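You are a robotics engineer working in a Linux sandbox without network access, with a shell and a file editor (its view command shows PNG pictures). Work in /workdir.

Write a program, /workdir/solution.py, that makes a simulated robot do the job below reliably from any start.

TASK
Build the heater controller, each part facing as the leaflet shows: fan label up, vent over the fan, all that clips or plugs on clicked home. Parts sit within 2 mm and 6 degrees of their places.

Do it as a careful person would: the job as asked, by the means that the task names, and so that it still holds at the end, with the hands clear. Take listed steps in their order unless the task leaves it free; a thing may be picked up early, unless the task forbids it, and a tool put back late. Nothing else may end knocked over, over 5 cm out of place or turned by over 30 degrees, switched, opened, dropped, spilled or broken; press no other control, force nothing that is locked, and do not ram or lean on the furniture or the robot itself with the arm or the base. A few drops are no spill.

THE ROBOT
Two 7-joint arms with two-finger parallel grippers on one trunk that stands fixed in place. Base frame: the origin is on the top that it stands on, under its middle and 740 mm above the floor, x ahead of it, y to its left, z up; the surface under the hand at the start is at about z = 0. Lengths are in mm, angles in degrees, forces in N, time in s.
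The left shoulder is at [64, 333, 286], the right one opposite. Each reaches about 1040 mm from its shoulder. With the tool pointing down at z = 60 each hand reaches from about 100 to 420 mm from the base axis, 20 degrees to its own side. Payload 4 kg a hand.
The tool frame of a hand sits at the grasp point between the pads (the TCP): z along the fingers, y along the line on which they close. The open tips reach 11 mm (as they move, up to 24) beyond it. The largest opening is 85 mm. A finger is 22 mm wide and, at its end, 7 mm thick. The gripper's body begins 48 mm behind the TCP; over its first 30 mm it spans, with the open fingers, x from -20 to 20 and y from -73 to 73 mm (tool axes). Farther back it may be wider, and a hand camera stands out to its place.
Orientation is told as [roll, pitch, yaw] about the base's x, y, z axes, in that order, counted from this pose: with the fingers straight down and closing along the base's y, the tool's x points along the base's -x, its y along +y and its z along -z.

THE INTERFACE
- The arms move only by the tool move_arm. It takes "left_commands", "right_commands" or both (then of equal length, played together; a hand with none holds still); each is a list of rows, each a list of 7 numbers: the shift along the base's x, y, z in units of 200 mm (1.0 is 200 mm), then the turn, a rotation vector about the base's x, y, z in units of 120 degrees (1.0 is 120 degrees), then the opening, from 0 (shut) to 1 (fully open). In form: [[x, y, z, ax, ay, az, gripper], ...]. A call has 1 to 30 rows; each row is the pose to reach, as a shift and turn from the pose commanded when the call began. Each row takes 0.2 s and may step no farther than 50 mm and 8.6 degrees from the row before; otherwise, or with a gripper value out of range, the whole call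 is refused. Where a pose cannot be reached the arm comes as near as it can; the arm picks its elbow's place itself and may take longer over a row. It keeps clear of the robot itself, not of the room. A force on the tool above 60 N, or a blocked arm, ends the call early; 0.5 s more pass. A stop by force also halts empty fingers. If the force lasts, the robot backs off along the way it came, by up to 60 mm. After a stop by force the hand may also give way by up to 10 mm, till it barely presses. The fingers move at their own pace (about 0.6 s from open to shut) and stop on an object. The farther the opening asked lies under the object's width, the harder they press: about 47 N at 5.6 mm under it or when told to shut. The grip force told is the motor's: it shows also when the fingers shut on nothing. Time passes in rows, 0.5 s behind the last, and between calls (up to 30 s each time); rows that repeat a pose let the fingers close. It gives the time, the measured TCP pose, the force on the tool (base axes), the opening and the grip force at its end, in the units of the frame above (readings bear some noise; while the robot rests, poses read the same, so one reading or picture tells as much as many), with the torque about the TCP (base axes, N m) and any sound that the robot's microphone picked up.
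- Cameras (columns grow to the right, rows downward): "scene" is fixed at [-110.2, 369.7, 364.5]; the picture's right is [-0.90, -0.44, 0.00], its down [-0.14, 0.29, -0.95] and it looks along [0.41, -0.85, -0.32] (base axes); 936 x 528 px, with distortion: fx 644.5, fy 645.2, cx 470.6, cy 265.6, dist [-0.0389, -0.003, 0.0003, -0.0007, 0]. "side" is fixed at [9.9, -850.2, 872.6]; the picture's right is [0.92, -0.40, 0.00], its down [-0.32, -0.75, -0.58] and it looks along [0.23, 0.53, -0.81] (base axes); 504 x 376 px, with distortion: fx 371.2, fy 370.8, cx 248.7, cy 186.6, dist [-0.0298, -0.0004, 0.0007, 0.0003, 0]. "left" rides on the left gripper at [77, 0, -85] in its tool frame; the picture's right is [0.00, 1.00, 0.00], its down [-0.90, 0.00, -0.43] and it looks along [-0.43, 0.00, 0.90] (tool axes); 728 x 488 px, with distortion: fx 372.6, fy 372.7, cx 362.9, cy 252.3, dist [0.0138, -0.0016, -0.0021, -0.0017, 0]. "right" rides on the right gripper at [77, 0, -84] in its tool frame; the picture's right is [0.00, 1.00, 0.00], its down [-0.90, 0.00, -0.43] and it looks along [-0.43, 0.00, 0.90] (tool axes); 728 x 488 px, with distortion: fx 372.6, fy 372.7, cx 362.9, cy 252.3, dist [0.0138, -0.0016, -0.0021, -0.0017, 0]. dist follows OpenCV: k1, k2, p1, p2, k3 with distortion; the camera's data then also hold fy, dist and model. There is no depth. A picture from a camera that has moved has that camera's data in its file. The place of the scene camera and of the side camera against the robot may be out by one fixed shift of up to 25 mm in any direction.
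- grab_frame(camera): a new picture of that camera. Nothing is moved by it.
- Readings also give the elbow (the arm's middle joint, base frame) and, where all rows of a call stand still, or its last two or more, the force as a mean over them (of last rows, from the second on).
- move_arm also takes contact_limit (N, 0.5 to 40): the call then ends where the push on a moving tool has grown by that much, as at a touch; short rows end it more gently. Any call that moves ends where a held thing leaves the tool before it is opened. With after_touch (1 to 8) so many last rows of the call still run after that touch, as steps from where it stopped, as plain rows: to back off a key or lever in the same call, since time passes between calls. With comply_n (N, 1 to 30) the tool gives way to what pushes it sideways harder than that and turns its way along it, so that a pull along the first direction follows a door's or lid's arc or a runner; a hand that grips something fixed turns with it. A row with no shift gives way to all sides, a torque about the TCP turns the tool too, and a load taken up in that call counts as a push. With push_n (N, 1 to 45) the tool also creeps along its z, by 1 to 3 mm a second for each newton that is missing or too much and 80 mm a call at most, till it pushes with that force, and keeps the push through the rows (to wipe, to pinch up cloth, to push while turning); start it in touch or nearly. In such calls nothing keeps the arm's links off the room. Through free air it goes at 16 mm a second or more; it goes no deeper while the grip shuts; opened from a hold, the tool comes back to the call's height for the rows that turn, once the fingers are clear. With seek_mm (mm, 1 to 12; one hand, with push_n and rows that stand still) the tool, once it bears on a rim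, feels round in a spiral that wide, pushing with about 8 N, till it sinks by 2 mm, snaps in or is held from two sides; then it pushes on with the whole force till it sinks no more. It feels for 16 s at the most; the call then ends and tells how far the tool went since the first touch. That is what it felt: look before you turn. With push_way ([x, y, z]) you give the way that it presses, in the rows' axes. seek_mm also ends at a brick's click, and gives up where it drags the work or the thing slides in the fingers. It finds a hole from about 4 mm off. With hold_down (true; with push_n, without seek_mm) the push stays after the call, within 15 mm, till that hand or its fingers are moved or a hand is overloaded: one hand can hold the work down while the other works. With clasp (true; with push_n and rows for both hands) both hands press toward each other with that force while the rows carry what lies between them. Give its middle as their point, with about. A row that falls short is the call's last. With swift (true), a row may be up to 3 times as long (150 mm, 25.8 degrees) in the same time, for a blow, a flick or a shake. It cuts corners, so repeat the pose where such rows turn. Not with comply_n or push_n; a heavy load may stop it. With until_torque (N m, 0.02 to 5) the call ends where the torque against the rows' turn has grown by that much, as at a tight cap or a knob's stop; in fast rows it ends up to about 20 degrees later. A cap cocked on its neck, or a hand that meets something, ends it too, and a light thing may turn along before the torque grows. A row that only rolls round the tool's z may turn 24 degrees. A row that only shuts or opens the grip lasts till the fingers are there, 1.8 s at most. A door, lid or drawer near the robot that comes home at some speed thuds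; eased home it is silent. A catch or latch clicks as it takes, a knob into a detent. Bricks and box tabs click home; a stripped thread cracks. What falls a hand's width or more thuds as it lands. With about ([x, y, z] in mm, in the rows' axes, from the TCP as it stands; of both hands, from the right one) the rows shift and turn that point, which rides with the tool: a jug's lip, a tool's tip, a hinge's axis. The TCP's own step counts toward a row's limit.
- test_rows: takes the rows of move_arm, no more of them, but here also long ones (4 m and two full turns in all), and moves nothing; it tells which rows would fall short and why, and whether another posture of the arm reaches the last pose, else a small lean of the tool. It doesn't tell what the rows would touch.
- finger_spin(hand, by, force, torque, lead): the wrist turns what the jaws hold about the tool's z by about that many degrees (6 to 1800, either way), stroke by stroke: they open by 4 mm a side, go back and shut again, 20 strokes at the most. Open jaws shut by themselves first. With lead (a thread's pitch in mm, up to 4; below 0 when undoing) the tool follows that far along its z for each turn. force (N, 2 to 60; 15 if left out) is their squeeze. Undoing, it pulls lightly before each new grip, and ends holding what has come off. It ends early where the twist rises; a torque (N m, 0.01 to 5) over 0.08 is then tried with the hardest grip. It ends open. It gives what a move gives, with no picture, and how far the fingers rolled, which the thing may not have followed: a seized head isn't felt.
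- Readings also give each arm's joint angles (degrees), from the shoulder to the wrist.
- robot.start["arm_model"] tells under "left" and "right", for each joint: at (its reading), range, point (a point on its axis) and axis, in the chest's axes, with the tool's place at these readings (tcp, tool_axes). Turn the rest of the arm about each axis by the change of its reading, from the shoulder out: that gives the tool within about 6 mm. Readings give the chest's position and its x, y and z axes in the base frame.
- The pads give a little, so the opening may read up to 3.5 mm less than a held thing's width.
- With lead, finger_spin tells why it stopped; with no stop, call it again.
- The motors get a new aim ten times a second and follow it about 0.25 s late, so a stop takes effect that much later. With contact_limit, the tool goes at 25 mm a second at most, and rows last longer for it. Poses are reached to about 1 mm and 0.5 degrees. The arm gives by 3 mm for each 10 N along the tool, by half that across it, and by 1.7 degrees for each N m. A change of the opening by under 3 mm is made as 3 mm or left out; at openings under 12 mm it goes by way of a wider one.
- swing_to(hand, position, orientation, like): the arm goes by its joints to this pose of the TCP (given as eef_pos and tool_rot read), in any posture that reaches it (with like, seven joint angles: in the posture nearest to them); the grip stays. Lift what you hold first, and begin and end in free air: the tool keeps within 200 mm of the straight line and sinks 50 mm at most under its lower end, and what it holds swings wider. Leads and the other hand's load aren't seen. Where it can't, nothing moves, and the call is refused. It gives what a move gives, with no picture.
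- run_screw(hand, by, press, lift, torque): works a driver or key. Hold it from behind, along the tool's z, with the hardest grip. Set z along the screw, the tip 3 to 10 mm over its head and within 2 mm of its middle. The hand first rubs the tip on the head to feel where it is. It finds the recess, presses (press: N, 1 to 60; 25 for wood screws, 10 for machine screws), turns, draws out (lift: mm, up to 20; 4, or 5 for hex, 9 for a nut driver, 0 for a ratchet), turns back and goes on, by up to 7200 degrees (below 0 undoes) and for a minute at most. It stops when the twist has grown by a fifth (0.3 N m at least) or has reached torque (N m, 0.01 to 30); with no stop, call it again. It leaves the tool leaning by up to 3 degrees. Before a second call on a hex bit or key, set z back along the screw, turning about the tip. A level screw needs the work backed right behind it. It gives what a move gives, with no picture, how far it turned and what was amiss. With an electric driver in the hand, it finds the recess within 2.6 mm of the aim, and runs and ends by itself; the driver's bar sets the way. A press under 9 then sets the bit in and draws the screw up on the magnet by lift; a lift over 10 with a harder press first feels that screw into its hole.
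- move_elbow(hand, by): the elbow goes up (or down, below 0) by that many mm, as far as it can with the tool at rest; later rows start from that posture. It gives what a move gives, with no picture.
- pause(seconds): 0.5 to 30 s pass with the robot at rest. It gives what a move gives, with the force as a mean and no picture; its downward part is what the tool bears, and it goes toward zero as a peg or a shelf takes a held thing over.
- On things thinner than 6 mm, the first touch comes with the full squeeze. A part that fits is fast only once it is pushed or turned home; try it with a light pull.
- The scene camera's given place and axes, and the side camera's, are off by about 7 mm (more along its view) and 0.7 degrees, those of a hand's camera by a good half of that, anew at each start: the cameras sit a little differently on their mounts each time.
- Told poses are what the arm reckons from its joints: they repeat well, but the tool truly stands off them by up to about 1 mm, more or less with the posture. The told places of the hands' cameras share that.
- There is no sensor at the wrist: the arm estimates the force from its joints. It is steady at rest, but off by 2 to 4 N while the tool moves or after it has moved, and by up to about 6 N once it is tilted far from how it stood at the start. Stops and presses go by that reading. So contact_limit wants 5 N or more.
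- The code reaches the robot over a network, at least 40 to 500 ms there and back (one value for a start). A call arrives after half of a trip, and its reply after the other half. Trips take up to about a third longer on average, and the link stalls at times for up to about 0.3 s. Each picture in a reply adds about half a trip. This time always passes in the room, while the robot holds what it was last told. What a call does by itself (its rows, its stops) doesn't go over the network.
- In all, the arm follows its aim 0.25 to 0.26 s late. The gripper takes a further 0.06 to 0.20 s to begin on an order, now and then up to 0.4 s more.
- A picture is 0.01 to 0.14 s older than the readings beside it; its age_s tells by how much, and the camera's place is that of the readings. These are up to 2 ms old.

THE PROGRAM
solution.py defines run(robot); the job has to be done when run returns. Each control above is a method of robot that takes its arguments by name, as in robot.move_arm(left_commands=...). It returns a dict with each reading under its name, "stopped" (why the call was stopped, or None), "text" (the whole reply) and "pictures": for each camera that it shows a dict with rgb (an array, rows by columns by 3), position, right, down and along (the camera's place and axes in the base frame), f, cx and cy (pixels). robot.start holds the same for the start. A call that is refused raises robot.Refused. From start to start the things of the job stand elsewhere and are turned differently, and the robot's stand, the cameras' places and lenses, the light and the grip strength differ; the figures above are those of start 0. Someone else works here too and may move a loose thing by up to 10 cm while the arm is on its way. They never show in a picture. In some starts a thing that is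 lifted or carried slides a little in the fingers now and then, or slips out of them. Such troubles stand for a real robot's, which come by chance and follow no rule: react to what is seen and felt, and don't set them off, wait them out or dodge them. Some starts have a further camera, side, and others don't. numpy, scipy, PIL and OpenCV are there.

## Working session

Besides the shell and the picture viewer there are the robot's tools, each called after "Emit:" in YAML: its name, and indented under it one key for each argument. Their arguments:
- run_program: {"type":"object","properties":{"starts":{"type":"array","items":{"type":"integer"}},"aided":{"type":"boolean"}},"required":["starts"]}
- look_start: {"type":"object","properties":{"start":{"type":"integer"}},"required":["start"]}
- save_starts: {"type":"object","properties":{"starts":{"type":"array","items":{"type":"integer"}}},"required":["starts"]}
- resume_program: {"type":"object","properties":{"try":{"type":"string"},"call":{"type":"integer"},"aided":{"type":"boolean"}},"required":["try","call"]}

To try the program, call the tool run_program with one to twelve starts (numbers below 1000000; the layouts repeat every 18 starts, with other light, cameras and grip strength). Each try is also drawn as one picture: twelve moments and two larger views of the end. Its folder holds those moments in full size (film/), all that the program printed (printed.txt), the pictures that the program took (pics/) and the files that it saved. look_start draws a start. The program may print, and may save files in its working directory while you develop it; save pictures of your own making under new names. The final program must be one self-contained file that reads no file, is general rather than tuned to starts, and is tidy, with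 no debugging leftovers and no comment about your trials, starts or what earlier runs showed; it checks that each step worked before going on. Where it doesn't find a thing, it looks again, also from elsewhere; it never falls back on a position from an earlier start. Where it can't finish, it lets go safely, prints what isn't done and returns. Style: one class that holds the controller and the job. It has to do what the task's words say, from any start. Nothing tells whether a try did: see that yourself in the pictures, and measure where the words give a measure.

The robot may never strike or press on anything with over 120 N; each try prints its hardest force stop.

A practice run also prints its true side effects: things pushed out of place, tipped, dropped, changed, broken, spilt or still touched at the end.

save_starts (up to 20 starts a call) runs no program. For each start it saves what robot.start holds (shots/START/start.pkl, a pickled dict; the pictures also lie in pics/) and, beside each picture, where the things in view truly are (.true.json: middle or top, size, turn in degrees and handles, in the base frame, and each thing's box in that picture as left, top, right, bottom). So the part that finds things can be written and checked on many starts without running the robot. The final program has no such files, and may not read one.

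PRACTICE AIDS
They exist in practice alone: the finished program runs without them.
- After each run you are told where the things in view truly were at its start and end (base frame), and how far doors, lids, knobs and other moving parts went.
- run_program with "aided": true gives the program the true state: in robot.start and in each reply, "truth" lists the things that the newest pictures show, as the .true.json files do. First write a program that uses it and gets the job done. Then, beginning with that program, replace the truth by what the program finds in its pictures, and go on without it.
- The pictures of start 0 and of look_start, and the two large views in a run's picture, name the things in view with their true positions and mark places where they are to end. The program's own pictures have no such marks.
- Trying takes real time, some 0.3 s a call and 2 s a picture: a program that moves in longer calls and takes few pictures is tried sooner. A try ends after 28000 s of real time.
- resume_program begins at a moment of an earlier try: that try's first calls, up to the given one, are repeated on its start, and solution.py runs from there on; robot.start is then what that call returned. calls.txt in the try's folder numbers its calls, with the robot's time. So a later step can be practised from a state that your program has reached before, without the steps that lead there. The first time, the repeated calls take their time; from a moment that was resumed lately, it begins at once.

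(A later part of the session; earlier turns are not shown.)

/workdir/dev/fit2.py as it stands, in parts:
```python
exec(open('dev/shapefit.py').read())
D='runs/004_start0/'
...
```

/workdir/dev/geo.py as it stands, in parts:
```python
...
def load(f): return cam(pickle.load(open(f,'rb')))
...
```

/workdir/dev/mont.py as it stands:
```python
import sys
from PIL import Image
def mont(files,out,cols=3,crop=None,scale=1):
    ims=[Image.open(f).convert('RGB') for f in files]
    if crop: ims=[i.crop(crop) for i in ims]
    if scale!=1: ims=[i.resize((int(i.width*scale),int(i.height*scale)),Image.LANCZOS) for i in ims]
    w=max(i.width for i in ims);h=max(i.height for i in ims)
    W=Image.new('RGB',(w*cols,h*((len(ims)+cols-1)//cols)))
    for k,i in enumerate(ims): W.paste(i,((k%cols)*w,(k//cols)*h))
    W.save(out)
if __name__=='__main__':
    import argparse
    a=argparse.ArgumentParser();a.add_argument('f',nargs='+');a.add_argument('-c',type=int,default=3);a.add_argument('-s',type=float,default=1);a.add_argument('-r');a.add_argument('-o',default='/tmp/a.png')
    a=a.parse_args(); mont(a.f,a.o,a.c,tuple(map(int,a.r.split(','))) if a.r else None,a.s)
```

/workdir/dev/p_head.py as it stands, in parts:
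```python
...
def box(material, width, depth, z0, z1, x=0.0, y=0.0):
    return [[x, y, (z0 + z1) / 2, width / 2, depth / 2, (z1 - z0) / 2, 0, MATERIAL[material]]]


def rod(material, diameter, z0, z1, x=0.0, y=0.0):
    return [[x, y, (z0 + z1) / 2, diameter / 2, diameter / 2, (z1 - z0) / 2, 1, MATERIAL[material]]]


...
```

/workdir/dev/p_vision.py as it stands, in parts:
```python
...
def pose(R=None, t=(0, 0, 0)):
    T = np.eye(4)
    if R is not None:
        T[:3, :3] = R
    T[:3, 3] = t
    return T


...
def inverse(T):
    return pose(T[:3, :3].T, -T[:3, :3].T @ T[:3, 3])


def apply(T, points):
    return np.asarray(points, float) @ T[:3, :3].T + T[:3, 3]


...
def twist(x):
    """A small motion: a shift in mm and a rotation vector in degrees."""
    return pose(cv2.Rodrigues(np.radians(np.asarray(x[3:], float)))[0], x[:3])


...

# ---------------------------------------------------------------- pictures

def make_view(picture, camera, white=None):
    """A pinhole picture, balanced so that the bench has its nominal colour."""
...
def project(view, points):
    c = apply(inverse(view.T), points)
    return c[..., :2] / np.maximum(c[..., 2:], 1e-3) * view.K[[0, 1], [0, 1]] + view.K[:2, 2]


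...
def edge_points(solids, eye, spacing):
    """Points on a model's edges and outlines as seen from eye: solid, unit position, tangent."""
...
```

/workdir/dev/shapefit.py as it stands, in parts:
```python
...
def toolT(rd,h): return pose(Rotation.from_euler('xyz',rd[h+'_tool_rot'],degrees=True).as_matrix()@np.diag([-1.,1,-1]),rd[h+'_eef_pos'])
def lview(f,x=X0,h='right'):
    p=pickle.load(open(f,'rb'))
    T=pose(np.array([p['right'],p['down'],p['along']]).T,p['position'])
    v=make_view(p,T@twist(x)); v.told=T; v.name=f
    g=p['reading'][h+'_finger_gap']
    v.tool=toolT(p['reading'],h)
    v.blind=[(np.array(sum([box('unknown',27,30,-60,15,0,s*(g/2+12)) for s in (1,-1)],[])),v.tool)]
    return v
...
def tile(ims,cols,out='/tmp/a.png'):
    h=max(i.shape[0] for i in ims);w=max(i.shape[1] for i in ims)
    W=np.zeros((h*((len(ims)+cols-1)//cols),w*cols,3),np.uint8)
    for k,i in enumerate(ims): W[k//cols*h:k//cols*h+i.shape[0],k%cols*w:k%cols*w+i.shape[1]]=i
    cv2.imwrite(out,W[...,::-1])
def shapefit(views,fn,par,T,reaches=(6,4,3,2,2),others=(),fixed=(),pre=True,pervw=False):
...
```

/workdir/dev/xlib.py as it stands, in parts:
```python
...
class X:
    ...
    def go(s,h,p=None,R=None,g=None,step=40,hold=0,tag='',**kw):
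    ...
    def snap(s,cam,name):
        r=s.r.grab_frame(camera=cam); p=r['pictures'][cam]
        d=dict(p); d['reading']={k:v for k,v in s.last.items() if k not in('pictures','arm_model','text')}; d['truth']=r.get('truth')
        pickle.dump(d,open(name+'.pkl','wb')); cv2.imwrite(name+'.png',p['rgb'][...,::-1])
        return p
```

View /tmp/a.png

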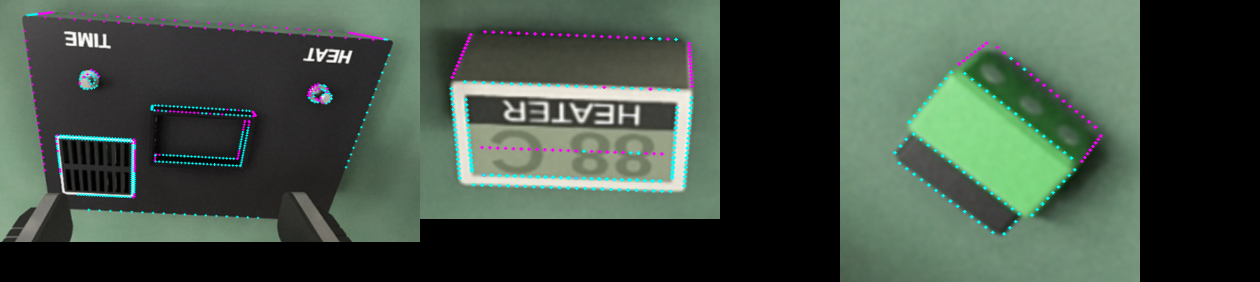

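Emit:
run_program:
  starts: [0]

```text
start 0: the program ran to its end; ended at 117 s after 46 calls; force stops 0; side effects: none; picture: runs/005_start0/film.png
truly, at the start (base frame, mm): controller base middle [325.0, -390.0, 13.0], turned -90.0 degrees; controller board middle [357.0, -176.0, 17.0], turned -94.0 degrees; cooling fan middle [287.0, -604.0, 10.0], turned 165.0 degrees; power module middle [398.0, -587.0, 11.0], turned 98.0 degrees; humidity sensor middle [200.0, -419.0, 12.0], turned 145.0 degrees; board spacer middle [180.0, -357.0, 5.0], turned -125.0 degrees; board spacer middle [241.0, -295.0, 5.0], turned 35.0 degrees; board spacer middle [442.0, -153.0, 5.0], turned 76.0 degrees; board spacer middle [237.0, -369.0, 5.0], turned -38.0 degrees; board clip middle [105.0, -433.0, 6.0], turned 68.0 degrees; board clip middle [174.0, -30.0, 6.0], turned 100.0 degrees; board clip middle [231.0, -215.0, 6.0], turned -161.0 degrees; board clip middle [448.0, -340.0, 6.0], turned -82.0 degrees; relay middle [190.0, -317.0, 8.0], turned 30.0 degrees; relay middle [410.0, -396.0, 8.0], turned -135.0 degrees; radio module middle [425.0, -93.0, 9.0], turned 17.0 degrees
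truly, at the end (base frame, mm): controller base middle [325.0, -390.0, 13.0], turned -90.0 degrees; controller board middle [357.0, -176.0, 17.0], turned -94.0 degrees; cooling fan middle [287.0, -604.0, 10.0], turned 165.0 degrees; power module middle [398.0, -587.0, 11.0], turned 98.0 degrees; humidity sensor middle [200.0, -419.0, 12.0], turned 145.0 degrees; board spacer middle [180.0, -357.0, 5.0], turned -125.0 degrees; board spacer middle [241.0, -295.0, 5.0], turned 35.0 degrees; board spacer middle [442.0, -153.0, 5.0], turned 76.0 degrees; board spacer middle [237.0, -369.0, 5.0], turned -38.0 degrees; board clip middle [105.0, -433.0, 6.0], turned 68.0 degrees; board clip middle [174.0, -30.0, 6.0], turned 100.0 degrees; board clip middle [231.0, -215.0, 6.0], turned -161.0 degrees; board clip middle [448.0, -340.0, 6.0], turned -82.0 degrees; relay middle [190.0, -317.0, 8.0], turned 30.0 degrees; relay middle [410.0, -396.0, 8.0], turned -135.0 degrees; radio module middle [425.0, -93.0, 9.0], turned 17.0 degrees
 
touch0 t 91.4 [160.3, -599.9, 24.2] [0.1, 0.2, 110.0] F [0.4, 0.4, 1.5] T [-0.21, 0.05, -0.03] gap 0.0 35.0 q [-71.3, 32.3, -2.0, 136.3, 5.9, 11.2, -6.1] STOP stopped in row 6 (right hand): the force on the tool changed by as much as was asked; the commanded pose now lies on the row's line, as far along as the tool got 
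  pause t 92.8 [160.3, -599.9, 24.2] [0.1, 0.3, 110.0] F [0.5, 0.5, 1.2] T [-0.21, 0.05, -0.03] gap 0.0 35.1 q [-71.3, 32.3, -2.0, 136.4, 5.9, 11.2, -6.1]   
 t 93.7 [160.4, -600.5, 33.8] [0.1, 0.3, 110.0] F [0.5, 0.2, -0.1] T [-0.19, 0.07, 0.11] gap 0.0 35.1 q [-71.6, 30.5, -2.4, 135.9, 5.7, 13.4, -6.0]   
 t 94.7 [160.0, -599.8, 25.9] [0.1, 0.2, 110.0] F [0.9, 0.1, 0.4] T [-0.05, 0.09, 0.07] gap 0.0 34.4 q [-71.4, 32.0, -2.0, 136.2, 5.8, 11.7, -6.0]   
push20 t 96.6 [160.0, -600.1, 24.1] [0.1, 0.2, 110.0] F [-0.3, 1.9, 19.7] T [0.16, 0.04, 0.14] gap 0.0 35.1 q [-71.3, 32.4, -2.0, 136.1, 5.8, 11.4, -6.0]   
ght_grasp_force: 35.1
right_joint angles: [-71.3, 32.4, -2.0, 136.1, 5.8, 11.4, -6.0]
right_elbow: [126.9, -544.9, 640.9]
right joints allow a turn about the tool's z of: [250.0, -250.0]
chest position: [-0.1, -0.0, 285.7]
chest axes: [[1.0, 0.0, 0.0001], [0.0, 1.0, -0.0004], [-0.0001, 0.0004, 1.0]]
after t 98.0 [160.0, -600.1, 24.1] [0.1, 0.2, 110.0] F [-0.3, 1.9, 19.6] T [0.17, 0.02, 0.14] gap 0.0 34.9 q [-71.3, 32.4, -2.0, 136.1, 5.8, 11.4, -6.0]   
up t 98.9 [160.6, -600.2, 52.2] [0.1, 0.3, 110.0] F [0.3, 0.6, -0.5] T [-0.21, 0.09, -0.08] gap 0.0 34.7 q [-72.2, 27.0, -3.2, 135.2, 5.1, 17.5, -5.4]   
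swing 6.4s t 105.3 [249.7, -120.0, 219.8] [-0.2, 19.9, -170.1] F [0.2, -0.5, -0.1] T [0.01, 0.1, 0.1] gap 0.0 34.6 q [43.7, -5.0, -19.7, 132.7, 21.5, 41.7, -68.4]   
    []
 t 107.4 [249.8, -120.1, 219.7] [-0.2, 19.9, -170.1] F [0.1, -0.5, -0.1] T [0.04, 0.1, 0.11] gap 84.8 0.0 q [43.6, -4.9, -19.7, 132.7, 21.4, 41.7, -68.4]   
 t 109.6 [201.0, -99.4, 150.4] [0.2, -24.8, 154.9] F [1.5, 1.3, 1.3] T [-0.23, 0.06, 0.05] gap 84.8 0.1 q [31.0, 18.0, -3.7, 126.2, -25.8, 52.0, -40.8]   
 t 111.6 [144.4, -135.1, 136.4] [0.1, -24.8, 133.9] F [0.1, 1.5, 0.6] T [-0.12, 0.0, 0.11] gap 84.8 0.1 q [16.7, 10.0, -14.9, 145.0, -37.4, 37.4, -45.1]   
 t 114.1 [207.8, 8.4, 135.9] [0.4, -25.1, -174.1] F [1.5, 0.7, 0.7] T [-0.07, 0.08, -0.02] gap 84.8 0.0 q [38.5, 34.8, -19.7, 101.7, -8.8, 62.0, -45.2]   
 t 116.5 [138.3, -81.6, 206.1] [-1.9, -0.1, 155.9] F [0.8, 1.5, -0.7] T [-0.3, 0.24, 0.16] gap 84.8 0.0 q [55.1, 0.6, -17.3, 126.9, 0.4, 50.7, -96.7]
```

```bash
cd /workdir/runs/005_start0; grep -E "^swing|^refused|^touch|pause|^    \[" printed.txt | cut -c1-215; python3 ../../dev/mont.py pole0.png pole2.png pole3.png -c 3 -s 0.8
```

```text
swing 9.0s t 11.4 [329.8, -499.9, 149.8] [0.1, 0.1, -180.0] F [0.2, 0.0, 0.0] T [-0.08, 0.13, 0.08] gap 85.2 0.0 q [-44.1, 15.5, -14.1, 122.8, 5.7, 42.1, 26.3]   
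    []
swing 1.6s t 13.0 [329.7, -500.0, 149.4] [0.0, 0.0, 179.9] F [-0.1, 0.7, -0.7] T [-0.4, -0.07, 0.05] gap 85.2 0.0 q [-56.1, 17.5, -29.0, 122.3, 12.4, 42.9, 19.0]   
    []
swing 9.1s t 22.1 [330.3, -499.9, 150.2] [0.1, 0.2, 0.1] F [1.0, 0.3, -0.6] T [-0.19, 0.02, -0.05] gap 85.2 0.0 q [-22.9, 14.9, 11.5, 123.1, -4.3, 42.6, -142.7]   
    []
swing 15.5s t 37.6 [329.7, -499.9, 149.5] [-0.1, 0.0, -60.1] F [0.0, 0.7, 0.0] T [-0.24, 0.11, 0.07] gap 85.2 0.1 q [-44.8, 15.8, -15.2, 122.6, 6.3, 42.3, 145.4]   
    []
swing 10.5s t 48.1 [300.0, -99.6, 149.6] [-0.2, 0.0, -179.9] F [-0.1, 0.6, 0.6] T [-0.28, 0.05, -0.06] gap 85.2 0.1 q [41.3, 16.4, -2.7, 120.8, 1.0, 42.7, -44.5]   
    []
swing 6.8s t 54.9 [60.0, -680.0, 150.0] [0.1, -0.1, 90.0] F [0.8, 0.1, -0.8] T [-0.14, 0.01, 0.01] gap 85.2 0.2 q [-90.8, 18.3, -0.8, 117.7, 0.5, 44.1, -0.4]   
    []
touch85 t 61.5 [160.1, -600.5, 11.1] [0.0, 0.2, 110.0] F [0.8, 0.5, 1.1] T [-0.24, 0.17, 0.0] gap 85.2 0.1 q [-71.2, 34.9, -1.7, 136.5, 6.7, 8.6, -6.8] STOP stopped in row 13 (right hand): the force on the tool chan
  pause t 62.8 [160.1, -600.3, 11.1] [0.1, 0.2, 110.0] F [1.0, 0.6, 1.0] T [-0.22, 0.19, -0.01] gap 85.2 0.2 q [-71.1, 34.9, -1.6, 136.5, 6.7, 8.5, -6.8]   
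touch56 t 67.7 [159.7, -600.1, 20.1] [0.1, 0.2, 110.0] F [1.9, -0.2, 0.6] T [-0.06, 0.21, -0.03] gap 56.4 0.2 q [-71.4, 33.1, -2.0, 136.4, 6.4, 10.4, -6.5] STOP stopped in row 8 (right hand): the force on the tool c
  pause t 69.1 [159.7, -599.9, 20.1] [0.1, 0.2, 110.0] F [2.0, 0.1, 0.3] T [-0.09, 0.22, -0.04] gap 56.4 0.3 q [-71.4, 33.1, -1.9, 136.4, 6.4, 10.3, -6.5]   
touch35 t 73.8 [159.8, -599.4, 23.2] [0.1, 0.2, 110.0] F [1.4, -0.6, 1.4] T [0.04, 0.24, 0.0] gap 35.2 0.1 q [-71.4, 32.5, -2.1, 136.4, 6.2, 11.0, -6.4] STOP stopped in row 7 (right hand): the force on the tool chan
  pause t 75.1 [159.8, -599.3, 23.2] [0.1, 0.2, 110.0] F [1.3, -0.5, 1.3] T [0.03, 0.21, 0.03] gap 35.2 0.0 q [-71.4, 32.5, -2.0, 136.4, 6.2, 11.0, -6.4]   
touch20 t 79.7 [160.1, -600.0, 24.3] [0.1, 0.2, 110.0] F [0.3, 1.4, 0.4] T [-0.23, 0.07, 0.04] gap 20.4 0.1 q [-71.4, 32.3, -2.1, 136.2, 6.1, 11.4, -6.3] STOP stopped in row 6 (right hand): the force on the tool cha
  pause t 81.0 [160.1, -600.0, 24.3] [0.1, 0.2, 110.0] F [0.2, 1.8, 0.2] T [-0.24, 0.08, 0.04] gap 20.4 0.0 q [-71.4, 32.3, -2.1, 136.3, 6.1, 11.4, -6.3]   
touch12 t 85.5 [160.1, -599.7, 24.5] [0.1, 0.2, 110.0] F [0.5, 0.4, -0.2] T [-0.22, -0.01, -0.03] gap 12.4 0.0 q [-71.4, 32.2, -2.1, 136.3, 6.0, 11.4, -6.2] STOP stopped in row 6 (right hand): the force on the tool 
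  pause t 86.8 [160.1, -599.9, 24.6] [0.1, 0.2, 110.0] F [0.5, 0.6, -0.4] T [-0.22, 0.02, -0.04] gap 12.4 0.0 q [-71.4, 32.2, -2.0, 136.3, 6.0, 11.4, -6.2]   
touch0 t 91.4 [160.3, -599.9, 24.2] [0.1, 0.2, 110.0] F [0.4, 0.4, 1.5] T [-0.21, 0.05, -0.03] gap 0.0 35.0 q [-71.3, 32.3, -2.0, 136.3, 5.9, 11.2, -6.1] STOP stopped in row 6 (right hand): the force on the tool cha
  pause t 92.8 [160.3, -599.9, 24.2] [0.1, 0.3, 110.0] F [0.5, 0.5, 1.2] T [-0.21, 0.05, -0.03] gap 0.0 35.1 q [-71.3, 32.3, -2.0, 136.4, 5.9, 11.2, -6.1]   
swing 6.4s t 105.3 [249.7, -120.0, 219.8] [-0.2, 19.9, -170.1] F [0.2, -0.5, -0.1] T [0.01, 0.1, 0.1] gap 0.0 34.6 q [43.7, -5.0, -19.7, 132.7, 21.5, 41.7, -68.4]   
    []
```

View /tmp/a.png

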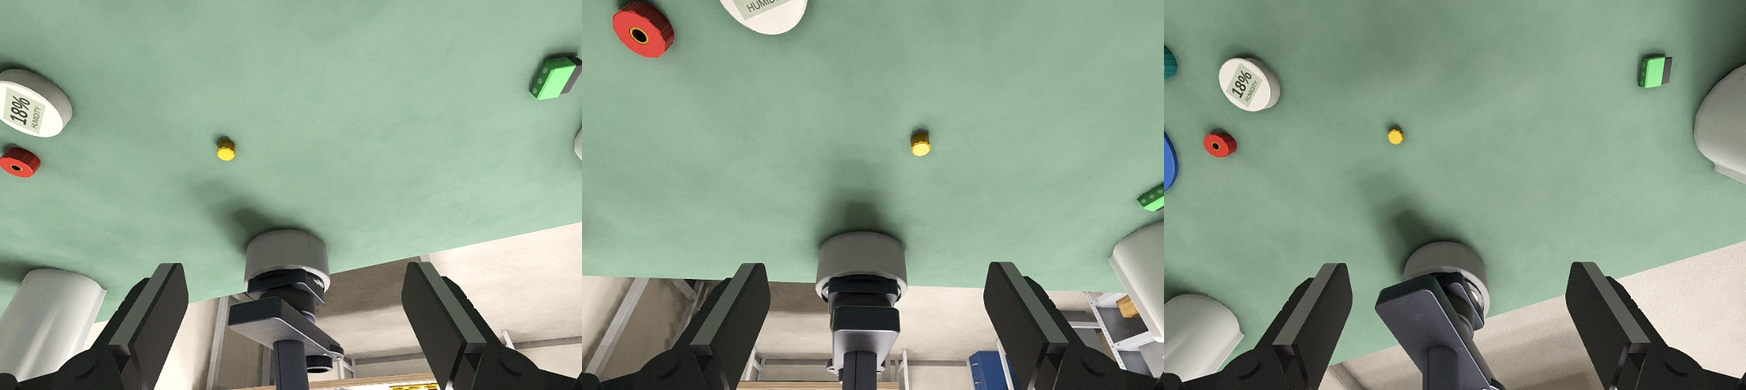

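```bash
cd /workdir
cat > dev/hand.py <<'E'
exec(open('dev/shapefit.py').read())
def tip(g): return np.sqrt(57**2-(g/2-5.5)**2)-32.5
def hand(g):
    t=tip(g); S=[]
    for s in (1,-1):
        S+=box('black',22,7.5,t-38,t,0,s*(g/2+3.75))+box('black',22,13,t-40,t-14,0,s*(g/2+6.5))+box('black',28,27,t-56,t-36,0,s*(g/2+13.5))
        S+=box('black',40,max(g/2+30,64),-100,t-54,0,s*max(g/2+30,64)/2)
    S+=rod('black',88,-142,-70)+rod('white',94,-356,-142)+box('black',38,34,-114,-72,86)+box('black',40,14,-125,-90,55)+box('black',26,40,-112,-66,-50)+box('white',40,92,-172,-140,58)
    return np.array(S)
POST=np.array(rod('grey',92,0,62)+rod('grey',70,62,92)+box('black',150,52,88,112,-10)+rod('white',96,0,330,60,-330)+rod('white',96,0,330,60,330)+sum([rod('black',36,z,z+60,-(z+30-112)*.25) for z in range(112,700,60)],[]))
def wire(v,S,T,im):
    eye=apply(inverse(T),v.T[:3,3]); i,u,t=edge_points(S,eye,1.5); P=apply(T,S[i,:3]+u*S[i,3:6]); P=P[apply(inverse(v.T),P)[:,2]>20]
    for p in project(v,P):
        if 0<=p[0]<im.shape[1] and 0<=p[1]<im.shape[0]: im[int(p[1]),int(p[0])]=(255,0,255)
ims=[]
for f in ('hand1','hand4'):
    v=lview(f'runs/004_start0/{f}.pkl',np.zeros(6),'left'); rd=pickle.load(open(v.name,'rb'))['reading']
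    im=(255*np.clip(v.rgb/255,0,1)**.6).astype(np.uint8); wire(v,hand(rd['right_finger_gap']),toolT(rd,'right'),im); ims.append(cv2.resize(im[:330,:460],None,fx=1.5,fy=1.5))
for k,sl in ((8,np.s_[:330,:460]),(10,np.s_[:330,150:610]),(0,np.s_[198:,400:860]),(16,np.s_[198:,476:])):
    d=pickle.load(open(f'shots/{k}/start.pkl','rb')); p=d['pictures']['scene']; v=make_view(p,pose(np.array([p['right'],p['down'],p['along']]).T,p['position']))
    im=(255*np.clip(v.rgb/255,0,1)**.6).astype(np.uint8); wire(v,hand(85),toolT(d,'left'),im); wire(v,POST,np.eye(4),im); ims.append(cv2.resize(im[sl],None,fx=1.5,fy=1.5))
tile(ims,3)
E
python3 dev/hand.py
```

```text
(no output)
```

View /tmp/a.png

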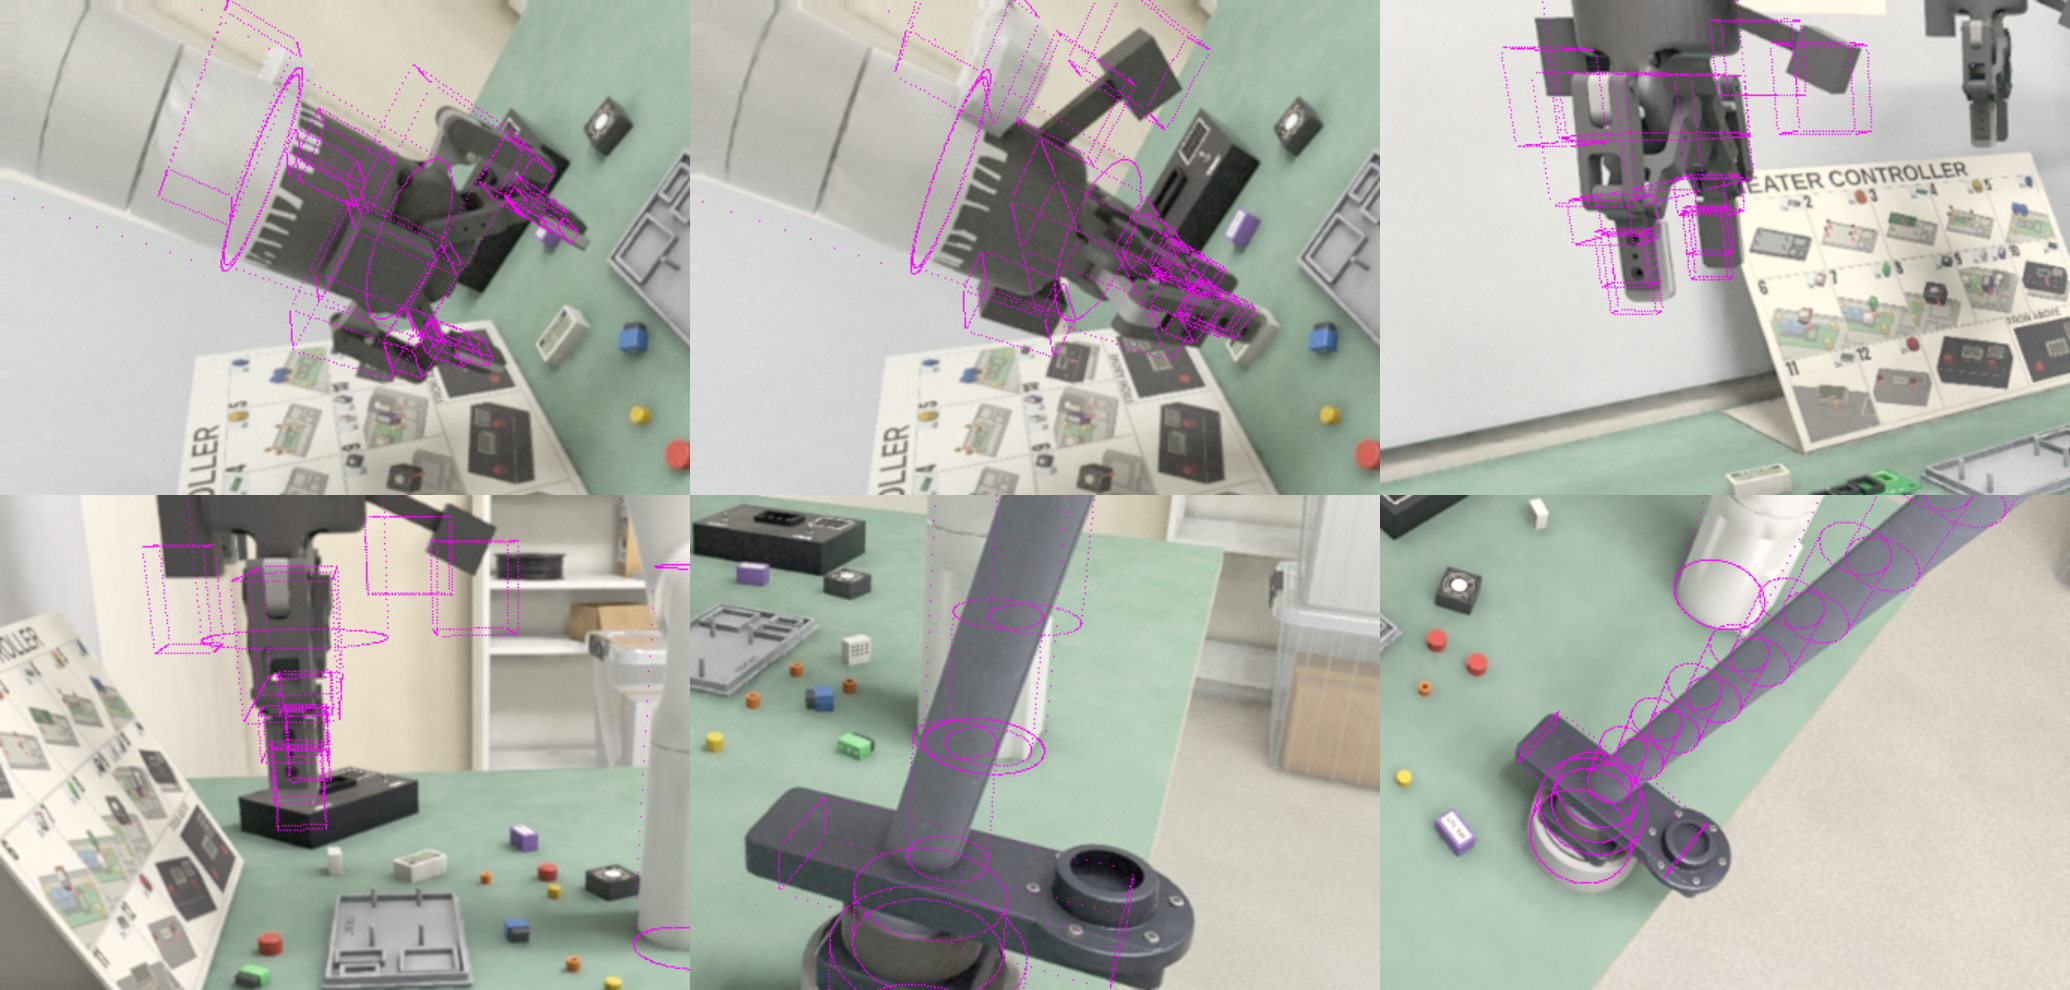

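```bash
cd /workdir
cat > dev/e5.py <<'E'
def run(robot):
    x=X(robot)
    for h,sy,sg in(('left',330,-1),('right',-330,1)):
        p=np.array(x.last[h+'_eef_pos']); d=p[:2]-[60,sy]; r=np.linalg.norm(d); az=np.degrees(np.arctan2(d[1],d[0]))
        q=np.r_[[60,sy]+d*min(1,430/r),370]
        x.go(h,q)
    for h,sy,sg in(('left',330,-1),('right',-330,1)):
        p=np.array(x.last[h+'_eef_pos']); d=p[:2]-[60,sy]; az=np.degrees(np.arctan2(d[1],d[0]))
        psi=[45,135,225,315]
        if sg*x.last[h+'_joint angles'][6]>0: psi=psi[::-1]
        for k,a in enumerate(psi):
            x.go(h,None,[0,0,az+a],hold=1); x.snap(h,f'sv_{h}{k}')
    print('\n'*60)
E
cat dev/xlib.py dev/e5.py > solution.py; sed -i 's/^        print(tag,.*$/        pass/' solution.py
```

```text
(no output)
```

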